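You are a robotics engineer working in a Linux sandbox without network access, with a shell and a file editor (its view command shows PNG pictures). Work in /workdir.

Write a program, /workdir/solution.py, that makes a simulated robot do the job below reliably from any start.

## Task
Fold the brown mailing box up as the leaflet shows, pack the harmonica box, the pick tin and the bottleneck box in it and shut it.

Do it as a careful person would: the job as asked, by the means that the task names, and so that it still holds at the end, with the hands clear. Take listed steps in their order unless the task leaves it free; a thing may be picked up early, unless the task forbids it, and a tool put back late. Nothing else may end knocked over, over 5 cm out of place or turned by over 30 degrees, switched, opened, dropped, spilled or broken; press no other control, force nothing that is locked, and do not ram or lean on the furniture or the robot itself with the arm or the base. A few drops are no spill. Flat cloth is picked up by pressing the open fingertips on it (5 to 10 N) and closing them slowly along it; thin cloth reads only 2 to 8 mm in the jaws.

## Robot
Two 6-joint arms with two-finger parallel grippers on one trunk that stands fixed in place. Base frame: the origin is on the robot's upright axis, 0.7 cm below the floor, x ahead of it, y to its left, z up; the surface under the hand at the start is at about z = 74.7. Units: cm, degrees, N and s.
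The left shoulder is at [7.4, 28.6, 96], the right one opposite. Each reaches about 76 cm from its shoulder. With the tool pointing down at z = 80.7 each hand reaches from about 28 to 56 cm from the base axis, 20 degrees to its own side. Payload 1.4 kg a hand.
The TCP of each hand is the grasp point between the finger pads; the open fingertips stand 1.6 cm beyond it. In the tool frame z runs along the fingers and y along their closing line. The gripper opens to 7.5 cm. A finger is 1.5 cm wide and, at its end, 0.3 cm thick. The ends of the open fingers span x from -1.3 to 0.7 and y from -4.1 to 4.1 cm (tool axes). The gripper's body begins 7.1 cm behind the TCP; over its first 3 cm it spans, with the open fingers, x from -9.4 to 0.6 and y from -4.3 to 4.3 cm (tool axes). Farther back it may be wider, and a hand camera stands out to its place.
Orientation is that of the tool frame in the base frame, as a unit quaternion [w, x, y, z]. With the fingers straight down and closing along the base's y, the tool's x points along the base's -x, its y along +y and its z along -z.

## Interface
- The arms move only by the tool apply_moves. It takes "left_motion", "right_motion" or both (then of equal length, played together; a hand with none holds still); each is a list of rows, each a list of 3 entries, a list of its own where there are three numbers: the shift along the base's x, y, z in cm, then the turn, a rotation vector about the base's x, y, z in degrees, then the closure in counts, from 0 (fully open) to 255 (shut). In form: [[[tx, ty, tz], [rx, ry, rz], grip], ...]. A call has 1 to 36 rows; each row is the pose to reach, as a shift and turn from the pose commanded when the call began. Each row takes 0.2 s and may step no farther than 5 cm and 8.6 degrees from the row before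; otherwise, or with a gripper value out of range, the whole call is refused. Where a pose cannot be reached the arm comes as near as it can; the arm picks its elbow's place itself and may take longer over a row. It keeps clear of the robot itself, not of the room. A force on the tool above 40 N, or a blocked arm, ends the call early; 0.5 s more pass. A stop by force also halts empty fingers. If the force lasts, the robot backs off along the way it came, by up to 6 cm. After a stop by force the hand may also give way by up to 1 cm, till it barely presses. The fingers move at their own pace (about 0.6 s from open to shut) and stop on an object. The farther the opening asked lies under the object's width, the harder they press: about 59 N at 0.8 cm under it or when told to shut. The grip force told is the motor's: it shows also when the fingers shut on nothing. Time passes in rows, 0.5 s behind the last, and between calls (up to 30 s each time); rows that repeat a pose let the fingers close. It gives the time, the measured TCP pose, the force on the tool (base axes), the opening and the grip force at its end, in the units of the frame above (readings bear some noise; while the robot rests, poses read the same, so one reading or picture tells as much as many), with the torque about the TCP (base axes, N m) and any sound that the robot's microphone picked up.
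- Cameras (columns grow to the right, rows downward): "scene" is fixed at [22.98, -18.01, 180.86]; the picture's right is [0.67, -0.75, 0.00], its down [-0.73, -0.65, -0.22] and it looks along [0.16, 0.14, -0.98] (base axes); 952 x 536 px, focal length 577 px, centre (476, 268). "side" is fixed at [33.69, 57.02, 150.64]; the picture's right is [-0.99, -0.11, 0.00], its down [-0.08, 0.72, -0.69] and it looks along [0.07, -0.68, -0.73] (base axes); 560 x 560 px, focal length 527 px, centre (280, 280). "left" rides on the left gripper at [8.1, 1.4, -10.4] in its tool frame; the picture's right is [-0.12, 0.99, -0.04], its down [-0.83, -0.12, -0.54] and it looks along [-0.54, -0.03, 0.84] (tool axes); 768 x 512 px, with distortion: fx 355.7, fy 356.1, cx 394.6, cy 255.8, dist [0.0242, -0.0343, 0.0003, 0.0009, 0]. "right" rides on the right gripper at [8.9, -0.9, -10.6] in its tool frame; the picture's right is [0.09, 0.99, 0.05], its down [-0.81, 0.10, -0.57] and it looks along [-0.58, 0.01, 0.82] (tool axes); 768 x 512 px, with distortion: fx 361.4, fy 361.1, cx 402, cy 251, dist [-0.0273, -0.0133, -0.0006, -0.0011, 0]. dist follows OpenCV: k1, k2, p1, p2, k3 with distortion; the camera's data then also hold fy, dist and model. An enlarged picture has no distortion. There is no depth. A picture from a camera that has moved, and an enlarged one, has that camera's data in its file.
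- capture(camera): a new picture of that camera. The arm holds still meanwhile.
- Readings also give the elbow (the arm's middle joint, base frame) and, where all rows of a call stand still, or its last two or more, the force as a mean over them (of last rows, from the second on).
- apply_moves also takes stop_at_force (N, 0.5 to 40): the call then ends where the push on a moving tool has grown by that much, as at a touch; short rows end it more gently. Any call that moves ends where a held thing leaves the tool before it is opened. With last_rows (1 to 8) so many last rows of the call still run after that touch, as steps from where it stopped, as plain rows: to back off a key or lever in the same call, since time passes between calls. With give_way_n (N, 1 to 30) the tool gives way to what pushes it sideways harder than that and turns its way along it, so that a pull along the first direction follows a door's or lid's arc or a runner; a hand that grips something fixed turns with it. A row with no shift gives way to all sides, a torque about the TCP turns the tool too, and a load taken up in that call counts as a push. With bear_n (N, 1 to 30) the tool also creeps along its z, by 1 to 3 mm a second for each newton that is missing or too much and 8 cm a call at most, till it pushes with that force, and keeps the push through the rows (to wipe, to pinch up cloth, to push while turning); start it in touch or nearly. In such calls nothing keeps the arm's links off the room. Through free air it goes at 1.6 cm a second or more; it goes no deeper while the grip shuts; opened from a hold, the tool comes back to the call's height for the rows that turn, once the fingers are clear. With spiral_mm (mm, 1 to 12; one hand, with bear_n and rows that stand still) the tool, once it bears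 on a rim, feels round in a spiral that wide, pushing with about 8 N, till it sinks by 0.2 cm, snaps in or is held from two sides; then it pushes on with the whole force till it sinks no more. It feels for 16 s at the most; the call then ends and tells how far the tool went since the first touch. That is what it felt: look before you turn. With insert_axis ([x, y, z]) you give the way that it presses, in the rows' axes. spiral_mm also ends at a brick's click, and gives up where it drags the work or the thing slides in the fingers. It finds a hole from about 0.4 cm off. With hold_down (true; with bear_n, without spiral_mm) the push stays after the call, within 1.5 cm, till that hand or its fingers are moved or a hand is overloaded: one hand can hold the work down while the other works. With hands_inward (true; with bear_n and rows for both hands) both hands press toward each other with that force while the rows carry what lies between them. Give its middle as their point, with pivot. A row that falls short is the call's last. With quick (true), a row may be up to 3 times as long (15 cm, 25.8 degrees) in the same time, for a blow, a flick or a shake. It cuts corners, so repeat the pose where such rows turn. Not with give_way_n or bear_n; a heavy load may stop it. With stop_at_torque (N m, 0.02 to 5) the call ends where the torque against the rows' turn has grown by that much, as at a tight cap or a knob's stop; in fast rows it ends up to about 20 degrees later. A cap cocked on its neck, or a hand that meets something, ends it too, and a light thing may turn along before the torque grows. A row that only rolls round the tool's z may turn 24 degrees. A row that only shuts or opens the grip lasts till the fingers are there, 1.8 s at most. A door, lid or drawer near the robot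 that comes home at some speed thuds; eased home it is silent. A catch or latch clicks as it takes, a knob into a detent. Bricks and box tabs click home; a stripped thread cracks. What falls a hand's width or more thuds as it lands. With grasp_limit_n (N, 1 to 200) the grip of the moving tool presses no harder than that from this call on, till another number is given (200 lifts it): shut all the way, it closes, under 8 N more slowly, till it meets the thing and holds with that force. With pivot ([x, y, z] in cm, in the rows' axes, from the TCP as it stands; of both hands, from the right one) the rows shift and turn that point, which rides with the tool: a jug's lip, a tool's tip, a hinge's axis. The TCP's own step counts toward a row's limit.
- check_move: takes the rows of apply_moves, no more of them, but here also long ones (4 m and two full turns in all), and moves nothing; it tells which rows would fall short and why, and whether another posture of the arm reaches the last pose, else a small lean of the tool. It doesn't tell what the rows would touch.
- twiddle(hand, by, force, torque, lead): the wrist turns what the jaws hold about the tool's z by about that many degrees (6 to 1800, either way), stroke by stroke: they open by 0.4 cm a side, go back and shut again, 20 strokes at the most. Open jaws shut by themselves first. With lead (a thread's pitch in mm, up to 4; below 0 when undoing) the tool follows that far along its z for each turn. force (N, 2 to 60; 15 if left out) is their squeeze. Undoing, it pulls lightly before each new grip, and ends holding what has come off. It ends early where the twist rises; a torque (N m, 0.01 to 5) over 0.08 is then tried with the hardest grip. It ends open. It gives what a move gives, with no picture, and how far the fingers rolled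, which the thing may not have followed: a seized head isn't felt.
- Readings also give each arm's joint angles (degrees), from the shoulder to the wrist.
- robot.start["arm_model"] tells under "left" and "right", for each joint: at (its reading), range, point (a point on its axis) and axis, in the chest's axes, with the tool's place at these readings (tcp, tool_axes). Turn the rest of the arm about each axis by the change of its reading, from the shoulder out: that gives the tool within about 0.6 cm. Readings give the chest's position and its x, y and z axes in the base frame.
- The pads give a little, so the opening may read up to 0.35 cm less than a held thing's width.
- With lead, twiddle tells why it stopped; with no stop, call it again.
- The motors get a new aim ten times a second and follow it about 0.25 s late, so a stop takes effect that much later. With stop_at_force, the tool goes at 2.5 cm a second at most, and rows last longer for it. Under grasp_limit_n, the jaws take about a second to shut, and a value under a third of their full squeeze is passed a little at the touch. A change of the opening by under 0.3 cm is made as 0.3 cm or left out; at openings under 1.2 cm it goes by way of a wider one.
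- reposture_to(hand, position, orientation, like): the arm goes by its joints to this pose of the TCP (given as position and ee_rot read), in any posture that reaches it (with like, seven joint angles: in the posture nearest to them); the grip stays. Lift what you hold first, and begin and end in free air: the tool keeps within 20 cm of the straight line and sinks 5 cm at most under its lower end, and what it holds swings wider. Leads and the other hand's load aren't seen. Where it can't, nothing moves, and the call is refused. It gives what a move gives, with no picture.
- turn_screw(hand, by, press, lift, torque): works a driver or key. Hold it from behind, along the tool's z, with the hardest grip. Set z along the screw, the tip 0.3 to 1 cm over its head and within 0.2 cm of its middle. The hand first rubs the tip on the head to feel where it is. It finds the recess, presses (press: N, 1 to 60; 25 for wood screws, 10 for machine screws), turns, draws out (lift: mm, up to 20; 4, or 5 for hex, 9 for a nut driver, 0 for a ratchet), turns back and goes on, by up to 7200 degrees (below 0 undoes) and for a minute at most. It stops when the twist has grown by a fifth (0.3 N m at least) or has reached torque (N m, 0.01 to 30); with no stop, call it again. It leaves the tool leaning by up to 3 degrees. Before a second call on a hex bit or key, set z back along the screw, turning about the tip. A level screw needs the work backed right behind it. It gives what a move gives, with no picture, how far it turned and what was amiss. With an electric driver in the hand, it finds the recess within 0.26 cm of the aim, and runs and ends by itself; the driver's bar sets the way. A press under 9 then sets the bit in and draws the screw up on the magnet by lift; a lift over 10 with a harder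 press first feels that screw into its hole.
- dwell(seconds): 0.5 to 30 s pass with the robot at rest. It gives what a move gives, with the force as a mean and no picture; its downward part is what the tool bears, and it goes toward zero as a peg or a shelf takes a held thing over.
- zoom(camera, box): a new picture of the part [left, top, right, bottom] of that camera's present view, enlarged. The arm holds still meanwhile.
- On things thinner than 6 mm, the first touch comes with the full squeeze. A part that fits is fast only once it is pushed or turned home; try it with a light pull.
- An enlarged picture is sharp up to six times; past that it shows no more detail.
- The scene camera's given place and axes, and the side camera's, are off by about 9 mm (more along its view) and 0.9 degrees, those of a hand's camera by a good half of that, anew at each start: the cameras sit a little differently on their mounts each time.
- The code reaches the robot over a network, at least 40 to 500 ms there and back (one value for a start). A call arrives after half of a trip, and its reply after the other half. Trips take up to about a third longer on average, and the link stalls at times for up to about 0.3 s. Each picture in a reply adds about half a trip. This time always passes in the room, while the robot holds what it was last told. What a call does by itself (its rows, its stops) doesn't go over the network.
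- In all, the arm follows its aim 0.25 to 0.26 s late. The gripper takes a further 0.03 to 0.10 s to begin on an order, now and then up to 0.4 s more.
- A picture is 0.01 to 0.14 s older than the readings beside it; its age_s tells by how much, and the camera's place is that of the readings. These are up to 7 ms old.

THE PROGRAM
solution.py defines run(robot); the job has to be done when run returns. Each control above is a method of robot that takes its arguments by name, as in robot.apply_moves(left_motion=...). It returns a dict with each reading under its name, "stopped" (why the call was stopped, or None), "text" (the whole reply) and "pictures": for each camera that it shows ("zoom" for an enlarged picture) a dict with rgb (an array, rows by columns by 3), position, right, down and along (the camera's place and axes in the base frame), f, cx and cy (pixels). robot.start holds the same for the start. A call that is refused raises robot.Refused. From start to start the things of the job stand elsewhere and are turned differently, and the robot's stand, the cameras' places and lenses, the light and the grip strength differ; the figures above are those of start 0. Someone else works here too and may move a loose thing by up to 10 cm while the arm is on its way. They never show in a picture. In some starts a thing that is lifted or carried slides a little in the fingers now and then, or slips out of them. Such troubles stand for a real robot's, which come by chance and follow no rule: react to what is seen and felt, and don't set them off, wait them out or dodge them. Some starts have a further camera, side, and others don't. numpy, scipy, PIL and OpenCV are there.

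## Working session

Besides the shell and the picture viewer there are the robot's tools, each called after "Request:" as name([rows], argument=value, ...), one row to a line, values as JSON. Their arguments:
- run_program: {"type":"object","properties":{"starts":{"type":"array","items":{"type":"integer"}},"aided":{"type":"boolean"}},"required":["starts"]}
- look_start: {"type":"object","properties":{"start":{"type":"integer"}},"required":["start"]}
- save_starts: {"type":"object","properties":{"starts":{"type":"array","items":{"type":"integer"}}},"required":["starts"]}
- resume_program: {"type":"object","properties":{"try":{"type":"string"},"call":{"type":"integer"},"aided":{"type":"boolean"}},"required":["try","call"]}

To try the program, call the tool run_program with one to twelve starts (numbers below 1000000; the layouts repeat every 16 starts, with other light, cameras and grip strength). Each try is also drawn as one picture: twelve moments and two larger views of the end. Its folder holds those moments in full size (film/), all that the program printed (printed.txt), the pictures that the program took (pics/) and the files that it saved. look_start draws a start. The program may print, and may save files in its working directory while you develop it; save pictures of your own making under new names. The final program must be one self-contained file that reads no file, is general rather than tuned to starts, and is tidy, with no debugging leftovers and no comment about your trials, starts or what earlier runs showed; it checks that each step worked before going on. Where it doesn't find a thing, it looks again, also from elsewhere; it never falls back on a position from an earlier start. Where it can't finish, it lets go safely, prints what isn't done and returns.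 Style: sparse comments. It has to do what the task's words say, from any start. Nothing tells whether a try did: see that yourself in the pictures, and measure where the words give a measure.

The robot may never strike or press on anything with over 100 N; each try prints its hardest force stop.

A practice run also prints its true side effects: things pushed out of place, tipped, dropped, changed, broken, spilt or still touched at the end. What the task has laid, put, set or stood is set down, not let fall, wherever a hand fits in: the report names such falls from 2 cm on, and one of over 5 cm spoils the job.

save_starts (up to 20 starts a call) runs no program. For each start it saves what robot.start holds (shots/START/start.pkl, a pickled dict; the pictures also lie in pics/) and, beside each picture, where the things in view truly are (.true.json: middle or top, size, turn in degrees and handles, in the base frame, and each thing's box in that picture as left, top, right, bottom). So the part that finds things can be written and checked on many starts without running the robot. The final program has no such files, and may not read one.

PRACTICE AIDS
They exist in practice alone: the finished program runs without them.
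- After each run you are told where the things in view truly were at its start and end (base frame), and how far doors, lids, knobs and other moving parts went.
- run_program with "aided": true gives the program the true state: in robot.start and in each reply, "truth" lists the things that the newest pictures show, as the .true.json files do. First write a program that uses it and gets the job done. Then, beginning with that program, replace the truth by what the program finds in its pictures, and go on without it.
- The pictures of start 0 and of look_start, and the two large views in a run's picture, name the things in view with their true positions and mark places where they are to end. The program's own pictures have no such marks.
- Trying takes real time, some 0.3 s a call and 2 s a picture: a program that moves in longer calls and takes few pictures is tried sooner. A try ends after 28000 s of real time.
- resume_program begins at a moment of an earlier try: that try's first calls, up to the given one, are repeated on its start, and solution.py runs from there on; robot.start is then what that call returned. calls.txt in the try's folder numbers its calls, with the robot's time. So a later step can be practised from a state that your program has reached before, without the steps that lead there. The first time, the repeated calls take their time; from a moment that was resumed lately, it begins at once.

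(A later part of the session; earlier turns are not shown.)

```bash
cd /workdir && cat src/pack.py && cat src/find.py
```

```text
# ---------------------------------------------------------------- packing

SLOTS = {'harmonica box': (0, 4.2, 180), 'pick tin': (-4.1, -2.4, 30), 'bottleneck box': (3.25, -2.7, 30)}
GENTLE = 9
PLAYS = ((3.2, 0), (1.8, 0.3))
FLIP, HERE, ABOVE = turned(EX, 180), np.eye(4), shifted(z=-7.5)


def item_grips(item, along=0.2, aside=12):
    """Ways to take a thing by its width, up to a share `along` it from its middle and leaning `aside`."""
    if item.round:
        ways = list(itertools.product([0], range(0, 360, 15), (0, 15, 30, 40, 46, 51), {12 - aside, 0, aside - 12}))
    else:
        ways = list(itertools.product(V(-along, 0, along) * item.size[0], (0, 180), range(-20, 51, 10), steps(-aside, aside, 12)))
    return (np.array([lying(x, 0, cosd(tilt) - 1.4 - abs(tilt) / 150 - abs(side) / 200, yaw)
                      @ shifted(-sind(tilt)) @ lean(side) @ turned(-EY, tilt)
                      for x, yaw, tilt, side in ways]),
            np.array([abs(x) / 12 + abs(tilt) / 200 + abs(side) / 70 for x, _, tilt, side in ways]))


def hooks(way, best, cost):
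    """Ways to slant shut fingers over a thing's rim, their straight edge leading the `way`, their tips away from the `best` one."""
    ways = list(itertools.product(range(0, 360, 10), (45, 51, 57), (-100, 100)))
    poses = np.array([turned(EZ, yaw) @ turned(-EY, tilt) @ turned(EZ, roll) @ shifted(z=1.7) for yaw, tilt, roll in ways])
    return poses, cost + V(*ways)[:, 1] / 150 + poses[:, :3, 2] @ best / 4 - poses[:, :3, 0] @ way / 3


def slot(item, arrangement):
    """The poses on the box's floor that a thing may have when the three are turned and mirrored so."""
    (x, y, step), (turn, mirror) = SLOTS[item.name], arrangement
    return [turned(EZ, turn) @ lying(mirror * x, y, 2 * HALF_CARD, yaw) for yaw in range(0, 360, step)]


class Packer(Folder):
    arrangements = list(itertools.product((0, 90, 180, 270), (1, -1)))

    def in_box(self, item):
        return inv(self.box.T) @ item.T

    def unpacked(self):
        return [item for item in self.items if item.name not in self.contents]

    def slots(self, item):
        """The places for a thing in the arrangement begun with, or if they are taken, the roomiest of all in the box."""
        def clearance(T):
            P = moved(T, np.concatenate([item.corners * share for share in (1, 0.6, 0.2)]))
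            return min([7.8 - np.abs(P[:, :2]).max()] + [prism.beside(moved(box, P)).min() for prism in taken])
        box, taken = self.box.T, [other.prism for other in self.items if other.name in self.contents]
        free = [T for each in self.arrangements for T in slot(item, each) if clearance(T) > 0.2]
        anywhere = [lying(x, y, 2 * HALF_CARD, yaw) for x, y, yaw in block(range(-5, 6), range(-5, 6), range(0, 360, 45)) if not free]
        return free or [T for T in sorted(anywhere, key=clearance)[-24:] if clearance(T) > 0]

    def plans(self, item, box, least=FAIR):
        """The ways to take a thing while the box lies so, each with a stroke that sets it down in that same grip."""
        def stroke(T, opening, back_off, which):
            stages = [Stage(ABOVE, opening), Stage(HERE, opening)]
            return Stroke(T @ FLIP, stages, (ways[which], costs[which]), [item.name, 'board', 'floor'], back_off)
        (ways, costs), width = item_grips(item), item.size[1]
        for arm, (play, extra) in itertools.product(self.arms, PLAYS):
            take = stroke(inv(box.T) @ item.T, min(width + play, FULL_OPENING), 3, ...)
            take_scores = self.scores(arm, take, box)
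            good = take_scores >= least
            for T in self.slots(item) if good.any() else []:
                put = stroke(T, width + 1.2, 0, good)
                scores = np.minimum(self.scores(arm, put, box), take_scores[good])
                i = np.argmax(scores - put.costs - (scores < least))
                if scores[i] >= least:
                    yield Option(scores[i], put.costs[i] + extra, take, arm, put.grips[i], None), put

    def place_for_packing(self):
        """Where the box should lie so that most of the things can be put in, or None if no place will do."""
        places, best, most = self.places(), None, 0
        for rank, box in enumerate(places[:30:3] + places[30::20][:60]):
            count = sum(any(self.plans(item, box)) for item in self.unpacked())
            if count > most:
                best, most = box, count
            if best and most + rank / 20 >= len(self.unpacked()):
                break
        return best

    def approach(self, item, option):
        """Brings the hand over a thing and looks whether it still lies there."""
        work, was = Work(self, option.stroke, option.arm, option.grip), item.T
        work.arrive()
        self.park(self.other(work.arm))
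        if not self.spot(item, item.place, [work.arm.name, 'scene']):
            self.find(item)
            work.arrive()
        turn = 0 if item.round else wrap(between(was, item.T)[2], 180)
        if norm((item.T - was)[:3, 3]) > 2 or abs(turn) > 12:
            raise Mishap('the %s has moved' % item.name)
        # The hand's view tells in which direction the thing lies, but hardly how far off.
        sight = unit(item.place + item.size[2] * EZ - (work.arm.pose @ V(*work.arm.camera, 1))[:3])
        item.lay(pose(item.place + sight * dot(sight, was[:3, 3] - item.place), rot(EZ, turn) @ was[:3, :3]))
        work.stroke.base = self.in_box(item) @ FLIP
        close = shifted(z=-3.5) @ work.stroke.stages[1].T
        work.go(close)
        self.home_in(work.arm, work.at(close))
        return work

    def pack(self, item, option, put):
        work = self.approach(item, option)
        work.go(HERE, step=1)
        work.go(None, 0, grasp_limit_n=GENTLE, rest=5)
        try:
            work.go(ABOVE, step=1.5)
            self.deliver(item, Work(self, put, work.arm, work.grip))
        except Mishap:
            self.deliver(item, work)
            raise
        self.arrangements = [each for each in self.arrangements if norm((slot(item, each)[0] - put.base)[:3, 3]) < 0.7]
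        self.review(work.arm, 0.3)
        self.find(item, work.arm)
        if np.abs(moved(self.in_box(item), item.corners)[:, :2]).max() < 7.9:
            self.contents[item.name] = self.in_box(item)

    def deliver(self, item, work):
        """Sets a thing down at the end of a stroke, if the hand still has it."""
        arm, load, item.prism = work.arm, moved(inv(work.grip) @ FLIP, item.corners), None
        if arm.opening > 1.5:
            self.travel(arm, work.at(ABOVE), 0, (load, np.zeros(len(load))))
            with contextlib.suppress(Mishap):
                self.review(arm, 0.2)
        if arm.opening > 1.5:
            work.go(ABOVE)
            self.home_in(arm, work.at(ABOVE))
            work.move([(shifted(z=-1),), (HERE, None, work.push(0, -3))], step=1, rest=2)
            self.go(arm, None, arm.opening + 1.3, NO_PUSH, rest=2)
            self.go(arm, work.at(ABOVE), step=1.5)
            item.lay(work.base @ FLIP)

    def drawings(self, item, arm, hooked):
        """Strokes that draw a thing toward the arm, or away from the box's wall: in the jaws, or hooked by the fingertips."""
        def stroke(start, shift, ways, opening=0, turn=0):
            stages = [Stage(pose(start) @ T, min(opening, FULL_OPENING)) for T in (shifted(z=-6), HERE, lying(*shift, turn))]
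            return Stroke(self.in_box(item) @ FLIP, stages, ways, [item.name, 'board'] + NAMES * inside, 3, only=arm)
        (length, width, height), inside = item.size, bool(PANELS['floor'].beside(self.in_box(item)[:3, 3]) < 0)
        best = unit(((self.box.at(0, 0, 0) if inside else V(6, 30 * arm.side, 0)) - item.place) * [1, 1, 0]) @ (item.T @ FLIP)[:3, :3]
        poses, costs = item_grips(item, 0.36, 24)
        if inside:
            yield stroke(0 * EZ, 2.5 * best, (poses, costs + 1.5 * poses[:, :3, 2] @ best), width + 1.2)
        elif not hooked:
            lengthwise = np.clip(wrap(atand(best[1], best[0]), 180), -40, 40) * (not item.round)
            for (play, extra), turn in itertools.product(PLAYS, {0, lengthwise / 2, lengthwise}):
                yield stroke(0 * EZ, 4.5 * best, (poses, costs + extra - abs(turn) / 100), width + play, turn)
        for swerve in (0, 55, -55) * hooked:
            way = rot(EZ, swerve) @ best
            if item.round:
                yield stroke(-way * (width / 2 + 1.3) - height * EZ, 6 * rot(EZ, 0.7 * swerve) @ best, hooks(way, best, abs(swerve) / 80))
            elif abs(way[1]) > 0.5:
                yield stroke(V(length / 4, -width / 2, 0) * np.sign(way) - 1.5 * way - height * EZ, 7 * way,
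                             hooks(way, best, abs(swerve) / 80))

    def draw(self, items):
        """Shifts one of these things, none of which can be packed from where it lies."""
        options = []
        for hooked in (False, True):
            options += [(self.choose(self.drawings(item, arm, hooked), self.box), item) for item in items for arm in self.arms]
            option, item = max(options, key=lambda pair: (min(pair[0].score, FAIR), -pair[0].cost))
            if option.score > FAIR / 2:
                break
        if option.arm is None:
            raise Trouble('no hand reaches the %s' % item.name)
        work = self.approach(item, option)
        _, start, end = work.stroke.stages
        work.go(start.T, step=0.8)
        work.go(None, 0, grasp_limit_n=GENTLE, rest=5)
        work.go(end.T, step=0.7, rest=2)
        work.move([(None, start.opening), (shifted(z=-8) @ end.T,)], step=1.5)
        item.lay(work.base @ end.T @ inv(start.T) @ FLIP)
        self.find(item, work.arm)

    def pack_next(self):
        for item in self.items:
            if item.name in self.contents:
                item.lay(self.box.T @ self.contents[item.name])
            elif not item.prism:
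                self.find(item)
        for item in self.unpacked():
            plans = list(self.plans(item, self.box, FAIR / 2))
            if plans:
                return self.pack(item, *max(plans, key=lambda plan: plan[0].score - plan[0].cost))
        place = self.place_for_packing()
        if place and place.way:
            self.carry(place.way)
        else:
            self.draw(self.unpacked())


# ---------------------------------------------------------------- the job

class Job(Packer):
    def until(self, done, act, tries=3):
        for _ in range(tries):
            if done():
                break
            try:
                act()
            except Mishap:
                self.recover()
        return done()

    def bend(self, name, wanted, least, act, tries=3):
        """Works on a crease till it stays at the wanted angle, or at the least that will do."""
        if not self.until(lambda: self.box[name] >= wanted, act, tries) and self.box[name] < least:
            raise Trouble('the %s stays at %d degrees' % (name, self.box[name]))

    def let_go(self, arm):
        """Sets down the box if the hand holds it, and takes the hand off whatever it may touch."""
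        work, arm.holding = arm.holding, None
        if work:
            self.park(self.other(arm))
            with contextlib.suppress(Mishap):
                if not arm.empty:
                    self.rock(work, 'back', self.box['tip'], 0)
            self.belief.loosen(['back'], abs(self.box['tip']) / 3)
            self.belief.expect('tip', 0, 0.01)
        self.go(arm, None, None, NO_PUSH)
        if work or arm.opening > arm.wanted_opening + 0.12:
            self.go(arm, None, min(arm.opening + 2.5, FULL_OPENING), rest=2)
        if arm.tip[2] < self.box['z'] + 10:
            self.go(arm, arm.aim @ shifted(z=-6), step=1.5)

    def clear_hands(self):
        for arm in sorted(self.arms, key=lambda arm: bool(arm.holding)):
            self.let_go(arm)
        for arm in self.arms:
            self.park(arm)

    def recover(self):
        self.clear_hands()
        self.belief.loosen(PLACE, 2)
        self.belief.loosen(NAMES[1:], 3)
        outcomes = [(odds or -5, angles) for odds, angles in self.outcomes]
        for again, cameras in enumerate(self.vantages([self.box.at(0, 0, 8)])):
            if again and self.look(cameras, outcomes, 30 if again > 1 else 14):
                self.outcomes = UNCHANGED
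                return
        raise Trouble('the box is not to be seen')

    def raise_flap(self, name, lean_to, bend_to, wanted, least):
        def act():
            if PANELS[name].parent == 'lid' and self.box['tip'] < 35:
                self.lay_lid(TIPPED)
            elif self.box[name] < next(enough):
                self.break_crease(name)
            elif self.box[name] < RAISED or bend_to == lean_to:
                self.stand_up(name, lean_to)
            else:
                self.overbend(name, bend_to)
        enough = itertools.cycle((13, 13, BROKEN))
        self.bend(name, RAISED, RAISED, act, 14)
        self.bend(name, wanted, least, act, 6)

    def handier_first(self, kind):
        return sorted((kind + '+', kind + '-'), key=lambda name: abs((self.box.T @ self.box.crease(name))[0, 3] - 41))

    def fold_sides(self):
        for name in self.handier_first('side'):
            self.raise_flap(name, 125, 152, 74, 68)

    def fold_ears(self):
        for side in '+-':
            self.bend('front ear' + side, 70, 65, lambda: self.fold_ear('front ear' + side, 132))
        for side in '+-':
            self.bend('back ear' + side, 84, 76, lambda: self.fold_ear('back ear' + side, 152))

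    def fold_front(self):
        def act():
            if self.box['top'] + self.box['inner'] > 85:
                self.press_front()
            else:
                self.roll_front()
        self.bend('front', 15, 10, self.lift_front)
        if not self.until(lambda: self.clicks, act, 5):
            raise Trouble('the tabs have not clicked')

    def fold_back(self):
        self.lid_spread = True
        self.bend('back', 12, 9, self.lift_back)
        self.bend('back', 30, 20, self.raise_back)

    def fold_wings(self):
        for _ in range(3):
            self.lid_spread = True
            self.raise_flap('flap', 108, 108, 48, 42)
            for name in self.handier_first('wing'):
                self.raise_flap(name, 125, 160, 86, 72)
            self.raise_flap('flap', 108, 108, 44, RAISED)
            self.lid_spread = False
            self.until(lambda: not self.holder, self.set_down)
            if self.confirm(['wing+', 'wing-', 'flap'], (0.1, 0.35, 0.7)):
                return
        raise Trouble('a wing or the flap does not stay up')

    def set_down(self):
        self.lay_lid(0)
        place = self.place_for_packing()
        if place and place.way:
            self.carry(place.way)
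        self.release(self.holder)

    def pack_all(self):
        for item in self.items:
            self.find(item)
        if not any(self.plans(self.items[0], self.box)):
            self.arrangements = [each for each in self.arrangements if abs(cosd(self.box['yaw'] + each[0])) > 0.7]
< truncated lines 310-338 >
...ell), 0, indexing='ij'), -1)[:, :, 0]


CELL = 0.4
GRID, PATCH = level_grid((0, 96), (-70, 70), CELL), level_grid((-10, 10), (-10, 10), 0.1)


def from_above(view, grid):
    """The view's tones at the grid's points, and which of them it shows."""
    uv = view.project(grid)
    return view.sample(view.tones, uv), view.shows(uv)


def edge_field(tones):
    """Squared gradients as complex numbers, so that an edge's two senses agree."""
    down, across = np.gradient(tones, axis=(0, 1))
    return ((down + 1j * across) ** 2).sum(-1)


def morphed(image, how, cells):
    return cv2.morphologyEx(np.float32(image), how, cv2.getStructuringElement(cv2.MORPH_ELLIPSE, (2 * cells + 1,) * 2))


def blobs(mask, least):
    """A mask's connected parts, the largest first."""
    _, labels, stats, _ = cv2.connectedComponentsWithStats(np.uint8(mask))
    areas = stats[:, cv2.CC_STAT_AREA]
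    return [labels == i for i in np.argsort(-areas) if i and areas[i] >= least]


def like_wood(tones, shows):
    """Where the picture is bright and warm, as the table and the card are."""
    return shows & (tones[..., 0] > np.percentile(tones[shows, 0], 70) - 0.7) & (tones[..., 1] + tones[..., 2] > 0.3)


def border(points, count):
    """Evenly spaced points round the convex hull of these, and the outward directions there."""
    hull = cv2.convexHull(np.float32(points[:, :2]))[:, 0]
    hull = np.vstack([hull, hull[:1]])
    ends = np.r_[0, np.cumsum(norm(np.diff(hull, axis=0), axis=1))]
    at = np.linspace(0, ends[-1], 2 * count + 1)[1::2]
    side = np.searchsorted(ends, at) - 1
    along = unit(hull[side + 1] - hull[side])
    return hull[side] + (at - ends[side])[:, None] * along, along[:, ::-1] * [1, -1]


def search(view, z, shapes, within):
    """For each shape, given as border points and directions: how well the edges match it at best, and after which shift."""
    tones, shows = from_above(view, GRID + z * EZ)
    edges = edge_field(tones)
    edges *= shows * morphed(like_wood(tones, shows), cv2.MORPH_DILATE, 2) / (cv2.dilate(np.abs(edges), np.ones((5, 5))) + 0.025 ** 2)
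    waves = np.stack(np.meshgrid(*map(np.fft.fftfreq, shows.shape), indexing='ij'), -1)
    edges = fft2(edges) * (np.exp(-40 * dot(waves, waves)) - np.exp(-300 * dot(waves, waves)))
    shifts = waves.reshape(-1, 2) * shows.shape * CELL
    for P, along in shapes:
        here, on = (view.on_level(view.project(Q), z) for Q in (P, P + 0.1 * along))
        template, way = np.zeros(shows.shape, complex), (on - here) @ [10j, -10, 0]
        np.add.at(template, tuple((np.rint((here - GRID[0, 0]) / CELL).astype(int)[:, :2] % shows.shape).T), way ** 2 / (abs(way) + 0.01))
        match = ifft2(edges * fft2(template).conj()).real.ravel() * (norm(shifts, axis=1) < within)
        yield match.max(), shifts[match.argmax()]


class Item:
    """A thing told by its colour. `T` is at the middle of its foot, with x along it."""

    def __init__(self, name, size, colour):
        self.name, self.size, self.colour, self.round = name, V(*size), np.float32([0, *colour]), size[0] == size[1]
        ring = heading(np.arange(0, 360, 30)).T if self.round else itertools.product((-1, 1), repeat=2)
        self.corners = np.array([(x / 2, y / 2, z) for x, y in ring for z in (0, 1)]) * size
        self.coloured = np.maximum(self.corners, V(-99, -99, 0.6 * size[2] * self.round))
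        self.T = self.prism = None

    @property
    def place(self):
        return self.T[:3, 3]

    def lay(self, T):
        self.T, self.prism = T, Prism(moved(T, self.corners), T[2, 3] + self.size[2])

    def match(self, view, near, grid, odds=0):
        """The best pose on the grid, after how well (1 at most) edges follow its outline and the colour falls off across them."""
        def at(image, offsets):
            return np.array([np.roll(image, -k, (0, 1)) for k in np.rint(offsets / cell).astype(int)])
        level, cell = near[2] + 0.6 * self.size[2], norm(grid[0, 1] - grid[0, 0])
        tones, shows = from_above(view, grid * [1, 1, 0] + level * EZ)
        tones = cv2.GaussianBlur(tones, (0, 0), 0.2 / cell)
        likeness, edges = np.where(shows, tones @ self.colour, np.nan), edge_field(tones)
        edges /= np.abs(edges) + (0.09 * cell) ** 2
        best = -np.inf, None
        for yaw in [0] if self.round else np.arange(0, 180, 22.5 * cell):
            P, out = border(view.on_level(view.project(moved(lying(*near, yaw), self.coloured)), level) - near, 32)
            falls = np.tanh((at(likeness, P - 0.45 * out) - at(likeness, P + 0.45 * out)) / 0.2)
            fits = (at(edges, P) * np.complex64(out @ [1, -1j])[:, None, None] ** 2).real * (0.65 + 0.35 * falls)
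            scores = cv2.GaussianBlur(np.nansum(fits, 0) / np.maximum(np.isfinite(fits).sum(0), 24), (0, 0), 0.2 / cell)
            i = np.unravel_index(np.argmax(scores + odds), scores.shape)
            best = max(best, ((scores + odds)[i], lying(*grid[i][:2], near[2], yaw)), key=lambda found: found[0])
        return best


VANTAGES = ((0.3, 0, 12), (0.3, 60, 9), (0.7, -50, 7))
UNCHANGED = ((0, {}),)


def roughly(angles, doubt=6):
    return {name: (angle, doubt) for name, angle in angles.items()}


class Finder(Planner):
    def __init__(self, robot):
        super().__init__(robot)
        self.board = Item('board', (24.8, 14, 0.9), (-0.8, -0.8))
        self.items = [Item('harmonica box', (11, 3.45, 2.5), (-0.3, -1)), Item('pick tin', (5.25, 5.25, 2.2), (1, -0.3)),
                      Item('bottleneck box', (7.2, 3, 3), (-0.6, 1))]
        self.table, self.clutter, self.contents, self.outcomes = None, [], {}, UNCHANGED
        for key, value, doubt in (('x', 38, 20), ('y', 10, 20), ('z', 74.2, 1.2)):
            self.belief.expect(key, value, doubt)

    @property
    def things(self):
        return {**dict(enumerate(self.clutter)), **{item.name: item.prism for item in self.items + [self.board] if item.prism}}

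    def survey(self):
        """Finds the blank, learns the arms' and cameras' errors from it, and maps what else is on the table."""
        for arm in self.arms:
            self.park(arm)
        overview = self.view('scene')
        self.find_blank()
        self.map_table(overview)
        for arm in (self.right, self.left):
            for vantage, opening in enumerate((FULL_OPENING, 0, 0)):
                self.overlook(arm, self.box.at(0, 3, 0), vantage, opening)
                if vantage < 2:
                    self.sight_fingers(arm)
                if not self.look([arm.name]):
                    self.review(arm)
            self.park(arm)
        self.look(self.fixed)
        self.map_table(overview)
        for item in sorted(self.items, key=lambda item: not item.round):
            self.find(item)
        self.find_board(overview)

    def overlook(self, arm, point, vantage, opening=None):
        """Brings a hand's camera over a point, or as near as is easy."""
        slant, roll, height = VANTAGES[vantage]
        out = unit((point - V(6, 30 * arm.side, 0)) * [1, 1, 0])
        shifts = np.array(block(range(-24, 13, 2), range(-20, 21, 4), range(0, 21, 4)))
        poses = pose(point + height * EZ + shifts, np.tile(frame(slant * out - EZ, rot(EZ, roll) @ -out), (len(shifts), 1, 1)))
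        hand = hand_at(arm, poses, FULL_OPENING)
        scores = np.min([2 * arm.ease(poses), room(hand, self.box) / 3, self.clear_of_things(hand) / 3], 0)
        self.travel(arm, poses[np.argmax(np.minimum(scores, 1) - norm(shifts, axis=1) / 100)], opening)

    def vantages(self, points, arm=None):
        """Cameras to look with: as things stand, and then after bringing a free hand over each of these points."""
        yield [*self.fixed, *([arm.name] if arm else [])]
        for vantage, point in itertools.product(range(len(VANTAGES)), points):
            arm = self.left if point[1] > 0 else self.right
            with contextlib.suppress(Mishap):
                self.park(self.other(arm))
                self.overlook(arm, point, vantage)
            yield [*self.fixed, arm.name]

    def whereabouts(self, view, box, turns, within):
        """Where a wide search of a view finds the box, as changes of x, y and yaw, the best first."""
        shapes = [box.but({'yaw': box['yaw'] + turn}).edges(view.p, True)[1:3] for turn in turns]
        scores, shifts = map(np.array, zip(*search(view, box['z'], shapes, within)))
        peaks = (scores >= np.roll(scores, 1)) & (scores >= np.roll(scores, -1))
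        return [V(*shifts[i], turns[i]) for i in np.argsort(-scores) if peaks[i]]

    def look(self, cameras, outcomes=UNCHANGED, within=0):
        """Updates the estimate from new pictures, if they bear out one of the outcomes here or `within` so many cm."""
        box = self.box.but({name: angle for name, (angle, _) in outcomes[0][1].items()})
        views = [self.view(camera, *((box.at(0, 6, 2), max(60, 44 + 1.6 * within)) if camera in self.fixed else ()))
                 for camera in cameras]
        turns, count = (range(-180, 180, 3), 6) if within > 20 else (range(-36, 37, 3), 2)
        places = [(0, {})]
        for view in views[:len(cameras) - (len(cameras) > len(self.fixed))] if within else []:
            for rank, change in enumerate(self.whereabouts(view, box, turns, within)[:count]):
                if norm(change / [1, 1, 3]) < 1.5:
                    break
                places += [(-5 - rank, {key: (box[key] + by, doubt) for key, by, doubt in zip(PLACE, change, (2, 2, 3))})]
        guesses = [(odds + more, {**angles, **place}) for odds, angles in outcomes for more, place in places]
        least = 0 if self.holder else SEEN
        return self.belief.weigh(views, guesses, least) > least

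    def find_blank(self):
        if not any(self.look(cameras, within=30) or cameras[-1] not in self.fixed and self.look(cameras[-1:], within=30)
                   for cameras in self.vantages([V(34, y, self.box['z'] + 12) for y in (10, -10)])):
            raise Trouble('the blank is not to be seen')

    def expect(self, angles, *others):
        """Notes what the coming stroke should do to the creases. It may fall short, or end in one of the other ways."""
        box = self.box
        short = [(odds, roughly({name: box[name] + share * (angle - box[name]) for name, angle in angles.items()}))
                 for share, odds in ((1, 0), (0.7, -3), (0.35, -3), (0, -2))]
        self.outcomes = [(0, roughly(angles, 2))] + short + [(-3, other) for other in others]

    def review(self, arm, slid=0.7):
        """Looks what a stroke has done, and where the box lies now."""
        self.belief.loosen(['x', 'y'], slid)
        self.belief.loosen(['yaw'], 3 * slid)
        self.belief.loosen_folds(1.5)
        if not self.look([*self.fixed, arm.name], self.outcomes, 14):
            raise Mishap('the box is not as expected')
        self.outcomes = UNCHANGED

    def confirm(self, names, shares):
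        """With the hands out of the way, looks whether these creases are bent as far as it seemed, or only by a share of it."""
        seemed = self.box
        for arm in self.arms:
            self.park(arm)
        for name in names:
            self.look(self.fixed, [*UNCHANGED] + [(-3, roughly({name: share * seemed[name]})) for share in shares])
        return all(self.box[name] > seemed[name] - 12 for name in names)

    def sight_box(self, arm):
        """Takes in a hand's view. While that won't fit, doubts the box's place, then its creases, then the arm."""
        fits = self.look([arm.name])
        for doubt in (lambda: self.review(arm), lambda: self.belief.loosen_folds(3), lambda: self.belief.distrust(arm)):
            if not fits:
                doubt()
                fits = self.look([arm.name])

    def map_table(self, view):
        box = self.box
        view.place(view.terms @ self.belief.x)
        tones, shows = from_above(view, GRID + box['z'] * EZ)
        wood = blobs(morphed(like_wood(tones, shows), cv2.MORPH_OPEN, 3), 0)[0]
        wood &= np.min(list(box.distances(GRID + box['z'] * EZ).values()), 0) > 1
        self.table = Prism(GRID[wood], box['z'], 0.6)
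        darker = (tones < np.median(tones[wood], 0) - V(0.35, 0.2, 0)).all(-1)
        self.clutter = [Prism(GRID[part], box['z'] + 12, 1) for part in blobs(morphed(shows & darker, cv2.MORPH_OPEN, 3), 500)
                        if np.mean(self.table.beside(GRID[part]) < 0) > 0.4]

    def find_board(self, view):
        middle = np.median([item.place for item in self.items], 0)
        self.board.lay(self.board.match(view, V(*middle[:2], self.box['z']), GRID, -norm((GRID - middle)[..., :2], axis=-1) / 40)[1])

    def odds(self):
        """Nought on the grid where a thing can lie, and far less elsewhere."""
        return -9.0 * np.any([GRID[..., 0] < 18] + [prism.beside(GRID) < 1 for prism in self.clutter], 0)

    def ground(self, point):
        """The point of the box's floor, the board or the table at that place."""
        box = self.box
        inside = PANELS['floor'].beside(inv(box.T) @ V(*point, 1)) < 0
        on_board = not self.board.prism or self.board.prism.beside(point) < 0
        return V(*point[:2], box['z'] + (2 * HALF_CARD if inside else self.board.size[2] * on_board))

    def spot(self, item, near, cameras):
        """Looks for a thing, most of all near that place, and tells whether it was seen."""
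        found = []
        for camera in cameras:
            view = self.view(camera, *((near, 70) if camera in self.fixed else ()))
            for name, F in self.box.frames().items():
                if np.prod(moved(inv(F), np.array([view.p, near + EZ]))[:, 2]) < 0:
                    view.hide(moved(F, PANELS[name].outline @ np.eye(2, 3)), 0.3)
            away = norm((GRID - near)[..., :2], axis=-1)
            place = self.ground(item.match(view, self.ground(near), GRID, self.odds() - away / 100)[1][:3, 3])
            score, T = item.match(view, place, PATCH + place)
            score -= norm(place - near) / 200
            slant = (place - view.p)[:2] / (view.p - place - item.size)[2]
            sureness = inv(np.outer(slant, slant) + np.eye(2) * (1 if camera in self.fixed else 0.15))
            found += [(score + 0.2 * (camera not in self.fixed), T, sureness)] if score > 0.54 else []
        if found:
            best = max(found, key=lambda sighting: sighting[0])[1]
            weights, shifts = zip(*[(W, W @ (T - best)[:2, 3]) for _, T, W in found if norm((T - best)[:3, 3]) < 3])
            item.lay(shifted(*inv(sum(weights)) @ sum(shifts)) @ best)
        return bool(found)

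    def find(self, item, arm=None):
        near = next((other.place for other in [item] + self.items if other.T is not None), V(58, -10, self.box['z']))
        if not any(self.spot(item, near, cameras) for cameras in self.vantages([near, self.box.at(0, 0, 3)], arm)):
            raise Trouble('the %s is not to be seen' % item.name)
```

```bash
cd /workdir && sed -n 300,335p src/pack.py && cat src/plan.py && cat dry.py && cat b5.py
```

```text
        place = self.place_for_packing()
        if place and place.way:
            self.carry(place.way)
        self.release(self.holder)

    def pack_all(self):
        for item in self.items:
            self.find(item)
        if not any(self.plans(self.items[0], self.box)):
            self.arrangements = [each for each in self.arrangements if abs(cosd(self.box['yaw'] + each[0])) > 0.7]
        if not self.until(lambda: not self.unpacked(), self.pack_next, 24):
            raise Trouble('the %s is not in the box' % self.unpacked()[0].name)
        self.items = []

    def shut_lid(self):
        if not self.until(lambda: self.box['back'] + self.box['lid'] > 177 and self.box['flap'] > 65, self.shut, 5):
            raise Trouble('the lid stays open')
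        if not self.confirm(['wing+', 'wing-'], [-0.15]):
            raise Trouble('a wing has stayed outside')


def run(robot):
    job = Job(robot)
    todo = [('find the blank', job.survey), ('fold up the sides', job.fold_sides), ('fold in the ears', job.fold_ears),
            ('roll the front wall', job.fold_front), ('fold up the back wall', job.fold_back),
            ('fold the wings and the flap', job.fold_wings), ('pack the three things', job.pack_all), ('shut the lid', job.shut_lid)]
    try:
        while todo:
            todo[0][1]()
            todo.pop(0)
    except (Trouble, robot.Refused, ValueError, IndexError, np.linalg.LinAlgError, cv2.error) as trouble:
        print('Not done: %s (%s).' % (', '.join(name for name, _ in todo), trouble))
    job.clear_hands()


# ---------------------------------------------------------------- planning

TIP_BALLS, FINGER_BALLS = 12, 52
HOLD = force(-12 * EZ)
FAIR = 0.25
Option = collections.namedtuple('Option', 'score cost stroke arm grip hold')
Stage = collections.namedtuple('Stage', 'T opening angles floor press', defaults=({}, np.eye(4), 0))


def lean(degrees):
    return turned(-EX, degrees)


def spot(out, up, inward=0.0):
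    """A hand's frame beside a crease, with the jaws across it and leaning `inward`."""
    return shifted(0, out, -up) @ lean(inward)


def on_flap(angle, radius):
    """The frame of a hand that holds a flap by its faces, `radius` from the crease."""
    return lean(angle - 90) @ shifted(z=-radius)


def grips(places, tilts, cost):
    """Ways to set the hand in a frame: along its x, tilted about the closing line, either way round."""
    ways = list(itertools.product(places, tilts, (0, 180)))
    return (np.array([shifted(x) @ turned(EY, tilt) @ turned(EZ, flip) for x, tilt, flip in ways]),
            np.array([cost(x, tilt) for x, tilt, _ in ways]))


def pokes():
    """Ways to point shut fingers at a spot from above."""
    tilts = [(0, 0)] + list(itertools.product((20, 38), range(0, 360, 45)))
    Rs = np.array([rot(EZ, way) @ rot(EX, tilt) @ rot(EZ, roll) @ DOWN for tilt, way in tilts for roll in range(0, 360, 45)])
    return pose(R=Rs)


def gap(balls, others):
    (P, r), (Q, s) = balls, others
    Q, s = Q.reshape(-1, 3), np.broadcast_to(s, Q.shape[:-1]).ravel()
    return ((cdist(P.reshape(-1, 3), Q) - s).min(1).reshape(P.shape[:-1]) - r).min(-1)


def hand_at(arm, T, opening):
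    balls = hand_balls(opening, arm.camera)
    return moved(T, balls[:, :3]), balls[:, 3]


def nearest(distances, held):
    """The least of these distances; the fingers may touch what is `held`."""
    for name in distances.keys() & held:
        distances[name][..., :FINGER_BALLS] = np.inf
    return np.min(list(distances.values()), 0)


def room(balls, box, floor=None, held=()):
    """How far balls are from the table and the box. In the blank's frame, if the floor's pose in it is given."""
    P, r = balls
    distances = box.distances(P, floor)
    distances['table'] = P[..., 2] - (box['z'] if floor is None else 0)
    return (nearest(distances, held) - r)[..., TIP_BALLS if held else 0:].min(-1)


class Stroke:
    """A hand's work on the box: its stages in the frame `base`, the grips to choose from and the panels it touches."""

    def __init__(self, base, stages, ways, held, back_off=4.0, helper=None, only=None):
        self.base, self.stages, (self.grips, self.costs) = base, stages, ways
        self.held, self.back_off, self.helper, self.only = held, back_off, helper, only
        first = base @ stages[0].T @ self.grips @ shifted(z=-back_off)
        self.poses = np.stack([first] + [stage.floor @ base @ stage.T @ self.grips for stage in stages], 1)
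        self.rooms = self.shuns = None

    def room(self, arm, box):
        if self.rooms is None:
            self.rooms = np.min([room(hand_at(arm, self.poses[:, i], stage.opening), box.but(stage.angles), stage.floor, self.held)
                                 for i, stage in enumerate(self.stages[:1] + self.stages)], 0)
        return 0.5 + self.rooms


class Planner(Rig):
    """Scores are in cm of clearance, or the like of it; 1 is ample and 0 is none."""

    lid_spread = False

    def clear_of_things(self, balls, held=(), floor=None):
        """How far balls are from the things on the table; the box's contents go with it if its floor is given a pose."""
        P, r = balls
        inside = P if floor is None else moved(self.box.T @ inv(floor), P)
        distances = {name: prism.distance(inside if name in self.contents else P) for name, prism in self.things.items()}
        return (nearest({**distances, 'far': 0 * P[..., 0] + 30}, held) - r).min(-1)

    def scores(self, arm, stroke, box):
        poses = box.T @ stroke.poses
        scores = np.minimum(arm.ease(poses).min(1), 1)
        if scores.max() <= 0:
            return scores
        limits = [scores, stroke.room(arm, box)]
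        for i, stage in enumerate(stroke.stages, 1):
            hand = hand_at(arm, poses[:, i], stage.opening)
            limits += [self.clear_of_things(hand, stroke.held, box.T @ stage.floor) / 1.5]
            if stage.press:
                limits += [arm.ease(Posture(arm.side, poses[:, i]).pushing(force(-stage.press * EZ))),
                           -self.table.beside(hand[0][:, :TIP_BALLS]).max(1) / 2]
        if self.other(arm).holding:
            apart = gap(self.bulk(arm, poses), self.bulk(self.other(arm), self.holder.on(box))).min(1)
            limits += [np.interp(apart, [1, 1.5, 2.7, 5], [0, FAIR / 2, FAIR, 1])]
        if stroke.shuns is not None:
            limits += [(gap(self.bulk(arm, poses[:, -1]), self.bulk(self.other(arm), stroke.shuns)) - 1) / 4]
        return np.min(limits, 0)

    def bulk(self, arm, T=None):
        return arm.bulk(Posture(arm.side, arm.pose if T is None else T))

    def way_cost(self, arm, T):
        return np.abs(Posture(arm.side, T).q - Posture(arm.side, arm.pose).q).max(-1) / 1000

    def options(self, stroke, box):
        """The best grips for a stroke; where it needs a helper, each with the best hold of the other hand."""
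        for arm in [arm for arm in self.arms if not arm.holding and stroke.only in (None, arm)]:
            scores = self.scores(arm, stroke, box)
            costs = stroke.costs + self.way_cost(arm, box.T @ stroke.poses[:, 0])
            best = [i for i in np.argsort(costs - scores) if scores[i] > 0]
            if best and not stroke.helper:
                yield Option(scores[best[0]], costs[best[0]], stroke, arm, stroke.grips[best[0]], None)
            elif best:
                holds, poses, hold_scores, hold_costs = self.holds(self.other(arm), stroke, box)
                helper, radii = self.bulk(self.other(arm), box.T @ poses)
                for i in best[::len(best) // 20 + 1]:
                    worker = self.bulk(arm, box.T @ stroke.poses[i])[0].reshape(poses.shape[1], -1, len(radii), 3)
                    apart = np.min([gap((helper[:, k], radii), (balls, radii)) for k, balls in enumerate(worker)], 0)
                    both = np.minimum(np.minimum(hold_scores, scores[i]), (apart - 1) / 4)
                    j = np.argmax(both - hold_costs - (both <= 0))
                    yield Option(both[j], hold_costs[j] + costs[i], stroke, arm, stroke.grips[i], holds[j])

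    def choose(self, strokes, box):
        options = [option for stroke in strokes for option in self.options(stroke, box) if option.score > 0]
        return max(options, key=lambda o: o.score - o.cost - (o.score < FAIR), default=Option(0, 0, None, None, None, None))

    def holds(self, arm, stroke, box):
        """The ways in which `arm` can steady the box: grips, poses, scores and costs. By default shut fingers press on it."""
        if isinstance(stroke.helper, Stroke):
            ways = stroke.helper
            return ways.grips, ways.poses, self.scores(arm, ways, box), ways.costs + self.way_cost(arm, box.T @ ways.poses[:, 0])
        states = [box.but(stage.angles) for stage in stroke.stages[::-2]]
        points = block((-5.5, 0, 5.5), (-5.5, 0, 6.5), [0.3])
        for name, ys in (('lid', (17, 24)), ('front', [-12])):
            if name in stroke.helper and all(abs(state[n]) < 4 for state in states for n in lineage(name)):
                points += block((-4.5, 4.5), ys, [0.3])
        poses = np.concatenate(np.array([pose(p) for p in points])[:, None] @ pokes())
        scores = np.minimum(arm.ease(Posture(arm.side, box.T @ poses).pushing(HOLD)), arm.ease(box.T @ poses @ shifted(z=-4)))
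        keep = np.argsort(-scores)[:max((scores > 0).sum(), 1)]
        poses, scores = poses[keep], np.minimum(scores[keep], 1)
        for state in states:
            scores = np.minimum(scores, room(hand_at(arm, poses, 0), state, np.eye(4), ['floor']) * 1.5)
        stays = np.abs(box.T @ poses - arm.aim).max((1, 2)) < 1
        stays &= self.way_cost(arm, box.T @ poses) < 0.008
        return poses, poses[:, None], scores, self.way_cost(arm, box.T @ poses) + 0.5 * (1 + poses[:, 2, 2]) + 0.2 * ~stays

    def lid_room(self, T):
        """How far from other things and the robot's shelf the lid would lie, while it is raised and laid on the table."""
        outline = self.box.but({'tip': 0, 'back': 0, 'lid': 0}).outline()
        P = moved(T, outline[outline[:, 1] > 14.7])
        return np.minimum(self.clear_of_things((P, 0)), P[..., 0].min(-1) - 14) if self.lid_spread else np.inf

    def places(self):
        """The poses that the box can be slid to, each with its way there; those first where both hands reach all round it."""
        box = self.box
        here, step = V(*(box[key] for key in PLACE)), V(2, 3, 10)
        low, high = np.int32((V((25, -22, here[2] - 205), (51, 43, here[2] + 205)) - here) / step)
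        cells = np.array(sorted(block(*map(range, np.minimum(low, 0), np.maximum(high, 0) + 1)), key=any))
        goals = here + cells * step
        T = pose(goals * [1, 1, 0] + box['z'] * EZ, from_rotvec(goals * EZ))
        outline = moved(T, box.but({'tip': 0, 'back': box['back'] - box['tip'] / 3}).outline())
        support = self.table.beside(moved(T, np.array(block((-4, 4), (-13, 14), [0]) + [(0, 29, 0)]))).max(1)
        shelf = (outline[..., 0] + 7 * (outline[..., 2] < box['z'] + 2.5)).min(1) - 15
        clear = self.clear_of_things((outline, 0), floor=T)
        limits = [clear - np.interp(norm(cells, axis=1), [1, 6], [0.3, 1.3]), shelf, 65 - outline[..., 0].max(1), -support]
        good = (clear > 0.8) & (self.lid_room(T) > 1.3)
        for arm in [arm for arm in self.arms if arm.holding]:
            limits += [arm.ease(T @ arm.holding.held) - 0.1]
            good &= (arm.ease(T @ arm.holding.held @ shifted(z=-5)) > 0) & (arm.ease(T @ inv(box.T) @ arm.holding.on(box)) > FAIR)
        free = np.all([limit > min(limit[0] - 0.1, 0) for limit in limits], 0)
        goals, good, tree = goals[free], (good & (np.min(limits, 0) > 0))[free], KDTree(cells[free])
        links = tree.sparse_distance_matrix(tree, 1.8, output_type='coo_matrix')
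        links.data *= np.interp(clear[free][links.col], [1, 2.5], [1.5, 1])
        lengths, before = dijkstra(links, indices=0, return_predecessors=True)
        boxes = [box.but(dict(zip(PLACE, goal))) for goal in goals]
        for i in np.argsort(lengths):
            boxes[i].way = boxes[before[i]].way + [boxes[i]] if before[i] >= 0 else []
        off = np.column_stack([goals[:, 0] - 40, goals[:, 1] + 5 * cosd(goals[:, 2]), wrap(goals[:, 2], 180) / 4])
        return [boxes[i] for i in np.argsort(norm(off, axis=1) + 1.2 * lengths) if good[i] and lengths[i] < np.inf]

    def place_for(self, rate, score):
        """A place for the box that rates well, or None if none beats this score."""
        best = None
        for rank, box in enumerate(self.places()):
            there = rate(box)
            if there > score + 0.05:
                best, score = box, there
            if best and score > max(0.75 - rank / 400, 0.5):
                break
        return best

    def route(self, arm, goal, opening, load=None):
        """Poses on a clear way to `goal`, or None. `load` is what the hand holds, as balls in its frame."""
        def blend(at):
            return np.maximum(1 - np.abs(at[:, None] - np.arange(4)), 0)
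        ends, box, rng = np.array([arm.aim, goal]), self.box, np.random.default_rng(0)
        q = Posture(arm.side, ends).q
        shares = np.r_[np.linspace(0, 1, 8, False), np.linspace(1, 2, 26, False), np.linspace(2, 3, 9)]
        seeds = Posture(arm.side, np.array([[shifted(z=max(box['z'] + height - T[2, 3], 0)) @ T for T in ends]
                                            for height in (0, 7, 12, 18, 26, 34)])).q
        for scatter, count, slack in ((0, 1, 0.1), (10, 6, 0.3), (25, 12, 0.4), (10, 8, 0.5), (20, 12, 0.7), (6, 8, 1.0)):
            vias = np.concatenate([seeds + (k > 0) * scatter * rng.normal(size=seeds.shape) * V(1, 0.5, 0.5, 1, 1, 2)
                                   for k in range(count)])
            knots = np.array([[q[0], *pair, q[1]]
                              for pair in np.clip(vias, [-140, -60, 48, -77, -75, -108], [140, 100, 160, 77, 75, 108])])
            T = hand_pose(arm.side, blend(shares) @ knots)
            hand, bulk = hand_at(arm, T, max(opening, arm.opening)), self.bulk(arm, T)
            parts = [hand, (bulk[0][..., 4:, :], bulk[1][4:])] + ([(moved(T, load[0]), load[1])] if load else [])
            clear = np.min([np.minimum(room(part, box), self.clear_of_things(part)) for part in parts]
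                           + [6 * arm.ease(T), gap(bulk, self.bulk(self.other(arm))) - 1.5], 0)
            turn = np.degrees(norm(np.diff(T[..., :3, :3], axis=1), axis=(2, 3)) / 1.414)
            rows = np.cumsum(np.maximum(norm(np.diff(T[..., :3, 3], axis=1), axis=2) / 3.8, turn / 7.2), 1)
            rows = np.pad(rows, ((0, 0), (1, 0)))
            needed = np.minimum(np.minimum(clear[:, :1] + 0.5 * rows, clear[:, -1:] + 0.5 * (rows[:, -1:] - rows)) - 0.4, 2.0)
            short = np.maximum(needed - clear, 0).max(1)
            ranks = np.argsort(rows[:, -1] + 40 * short)
            i, seeds = ranks[0], knots[ranks[:6], 1:3] if scatter else seeds
            if short[i] < slack:
                return [*hand_pose(arm.side, blend(np.interp(steps(0, rows[i, -1], 1), rows[i], shares)[1:-1]) @ knots[i]), goal]
        return None

    def travel(self, arm, goal, opening=None, load=None):
        opening = arm.wanted_opening if opening is None else opening
        self.let_up(arm)
        way = self.route(arm, goal, opening, load)
        if way is None or gap(self.bulk(arm, goal), self.bulk(self.other(arm))) < 2:
            self.park(self.other(arm))
            way = self.route(arm, goal, opening, load)
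        if way is None or not self.move(arm, [(T, opening) for T in way], step=4.4, turn=8):
            raise Mishap('the %s hand found no clear way' % arm.name)
        self.regain(arm)

    def park(self, arm):
        """Takes a free hand to the robot's side, out of the scene camera's sight."""
        if arm.holding:
            return
        self.let_up(arm)
        goals = np.array([lying(6, 30 * arm.side, 99, swing * arm.side) @ pose((25.5, 7 * arm.side, 0), DOWN) for swing in (50, 70, 90)])
        sight = np.linspace(block((20, 35, 50), (-25, 0, 25), [74]), self.fixed['scene'].p0, 30)
        goal = goals[np.argmax(np.minimum(gap(self.bulk(arm, goals), (sight, 0)), 3))]
        if norm(goal - arm.aim) > 1:
            self.move(arm, [(T,) for T in self.route(arm, goal, arm.opening) or [arm.aim]], step=4.4, turn=8)

    def let_up(self, arm):
        """Takes a hand off the blank that it has been steadying."""
        if arm.push.any():
            self.move(arm, [(None, None, NO_PUSH), (arm.aim @ shifted(z=-4),)])

    def steady(self, arm, hold):
        T = self.box.T @ hold
        if not (arm.push.any() and self.way_cost(arm, T) < 0.008 and norm(T - arm.aim) < 2):
            self.travel(arm, T @ shifted(z=-4), 0)
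            if not self.move(arm, [(T @ shifted(z=-1),), (T,), (None, None, HOLD)], step=1.5):
                raise Mishap('the %s hand was stopped' % arm.name)
"""Kinematic dry run on a layout: no pictures, strokes do what is expected. 100*k+layout jitters the layout."""
import sys,os,pickle,json,glob,types
from dev import *
os.makedirs('/workdir/tmp/dry',exist_ok=True); os.chdir('/workdir/tmp/dry')
class Fake:
    Refused=OSError
    def __init__(s,k):
        s.seed=k//100; k%=100
        s.start=pickle.load(open(f'/workdir/shots/{k}/start.pkl','rb')); s.k=k
        s.start['truth']=[t for f in glob.glob(f'/workdir/shots/{k}/**/*.true.json',recursive=True) for t in json.load(open(f))['things']]
class Dry(Job):
    rows=0; loud=False
    def log(s,*a): print(*a,end='\n' if s.loud or 'why' in a[0] else '; ')
    def call(s,*a,**k): return {'text':'','stopped':None}
    def play(s,arm,rows,options,resumes):
        rows=[(arm.as_read(T,p),o,p) for T,o,p in rows]
        prev=arm.sent
        for T,_,push in rows:
            P=Posture(arm.side,T).pushing(push); d=between(prev@pose(-TIP),P@pose(-TIP)); prev=P; s.rows+=1
            if norm(d[3:])>5 or norm(d[:3])>8.6: s.log('LONG ROW',s.tag,d)
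            if arm.ease(P)<-0.3: s.log('TIGHT',s.tag,'%.2f'%arm.ease(P),Posture(arm.side,P).q.round()); break
        arm.wanted,arm.wanted_opening,arm.push=rows[-1]; arm.reading=arm.wanted; arm.sent=Posture(arm.side,arm.wanted).pushing(arm.push); s.rows+=4
        arm.opening=max(arm.wanted_opening,s.width if s.tag.startswith('pack ') else 0.3)
        return True
    def survey(s):
        T=truebox(s.truth)
        for k in STATE[:4]: s.belief.expect(k,T[k],0.1)
        v=s.placed(s.fixed['scene'],'scene'); s.belief.weigh([v],[(0,{})]); s.map_table(v)
        for it in s.items: t=s.truth[it.name]; it.lay(lying(*t['centre'][:2],t['foot_top_z'][0],t['yaw']))
        s.find_board(v); mid=np.mean([it.place for it in s.items],0); d=(mid-s.board.place)*[1,1,0]
        if norm(d)>3.5: s.log('BOARD OFF',d)
        if s.robot.seed:
            r=np.random.default_rng(s.robot.seed*100+s.robot.k); a=r.uniform(-12,12); M=lying(r.uniform(-3,3),r.uniform(-8,8),0,0)@lying(35,0,0,a)@shifted(-35)
            for it in s.items+[s.board]: it.lay(M@it.T@turned(EZ,r.uniform(0,180)*(it.name[:3]=='bot')))
            for p in s.clutter+[s.table]: p.normals=p.normals@M[:2,:2].T; p.offsets=p.offsets+p.normals@M[:2,3]
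            s.belief.x[:2]=(M@s.box.T)[:2,3]; s.belief.x[3]+=a
        s.log('at %.0f,%.0f,%.0f'%tuple(s.belief.x[[0,1,3]]))
        for a in s.arms: s.park(a)
    def look(s,*a,**k): return 1
    def spot(s,item,*a,**k):
        item.lay(pose(s.ground(item.place),item.T[:3,:3])); return True
    def mark(s,name): pass
    def state(s,*a): return ''
    def recover(s):
        s.bad=s.__dict__.get('bad',0)+1
        if s.bad>2: raise Trouble('too many')
        super().recover()
    def seat_tabs(s,w): w.go(spot(-0.33,1.7),1,NO_PUSH); s.clicks=1; return True
    def review(s,arm,*a,**k):
        for n,(v,_) in s.outcomes[0][1].items(): s.belief.expect(n,v-(3 if s.tag.startswith(('stand','overbend S')) else 0),1)
        s.outcomes=UNCHANGED
    def change_hold(s,st): s.log('REGRIP'); super().change_hold(st)
    def carry(s,goal):
        h=s.holder; tag=s.tag; super().carry(goal); s.log('%s->%.0f,%.0f,%.0f%s'%(tag,s.box['x'],s.box['y'],s.box['yaw'],'H'*bool(h)))
    def set_hands(s,o):
        if o.score<FAIR: s.log('LOW %s %.2f'%(s.tag,o.score))
        return Plain.set_hands(s,o)
    def begin(s,*strokes,**k):
        try: return super().begin(*strokes,**k)
        except Trouble as e:
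            if s.loud:
                for st in strokes: why(s,st)
            raise
    def pack(s,item,o,*a):
        s.width=item.size[1]; s.log('%s %s t%.0f %.2f'%(item.name[:4],o.arm.name[0],np.degrees(np.arccos(o.grip[2,2])),o.score)); super().pack(item,o,*a)
    def approach(s,item,o): s.last=o; s.it=item,item.T; return super().approach(item,o)
    def draw(s,items):
        super().draw(items); item,was=s.it; st=s.last.stroke.stages[1]; s.log(('DRAG ' if st.opening else 'HOOK ')+item.name[:4],'%.2f'%s.last.score,'a%.0f'%np.degrees(np.arcsin(s.last.grip[2,1])))
        if not st.opening and not item.round: item.lay(pose((was[:3,3]+item.place)/2,rot(EZ,np.sign(st.T[0,3]*st.T[1,3])*250/item.size[0])@was[:3,:3]))
if __name__=='__main__':
  for k in sys.argv[1:]:
    if k=='-v': Dry.loud=True; continue
    print('==',k,end=': '); g=Dry(Fake(int(k))); t=time.time()
    try:
        for n in STAGES: getattr(g,n)()
    except Trouble as e: pass
    print('t=%.0f cpu=%.0f'%(g.rows*.2,time.time()-t),flush=True)
from b3 import *
import json
def pic(n,run='114_start9617'):
    f=glob.glob(f'runs/{run}/pics/{n}_*.png')[0]; p=json.load(open(f[:-3]+'json')); p['rgb']=cv2.imread(f)[:,:,::-1].copy(); return p
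for cams in (['scene'],['scene','side']):
  for pics,state,args in (((int(sys.argv[1]),int(sys.argv[1])+1),{},(['wing+','wing-','flap'],(0.1,0.35,0.7),6)),((665,666),SHUT,(['wing+','wing-'],[0],3))):
    g=load('115_start9617','fold_wings'); g.fixed={c:g.fixed[c] for c in cams}; g.park=lambda a:None
    for a in g.arms: a.reading=a.wanted=lying(6,30*a.side,99,70*a.side)@pose((25.5,7*a.side,0),DOWN)
    g.view=lambda cam,*a: g.placed(View(pic(pics[cam=='side'])),cam)
    for k,v in (('x',37.7),('y',5.5),('yaw',176)): g.belief.expect(k,v,1.5)
    print(cams,pics,g.look(cams,[(0,roughly(state,2))],14),'%.2f'%LAST[0],end=' ')
    print(g.confirm(*args),'%.2f'%LAST[0],{k:round(g.box[k]) for k in ('x','y','yaw','back','lid','flap','wing+','wing-')})
    if state:
        for a in (None,-8,0,8,16):
            c=copy.deepcopy(g.belief)
            if a is not None: c.expect('wing+',a,4)
            vs=[g.view(k) for k in cams]; print(a,[round(c.absorb(v).score,1) for v in vs],round(c.box['wing+']))
            if a==0 and len(cams)==2: cv2.imwrite('tmp/v.png',np.hstack([cv2.resize(draw(v,c.box),(750,750)) for v in vs]))
```

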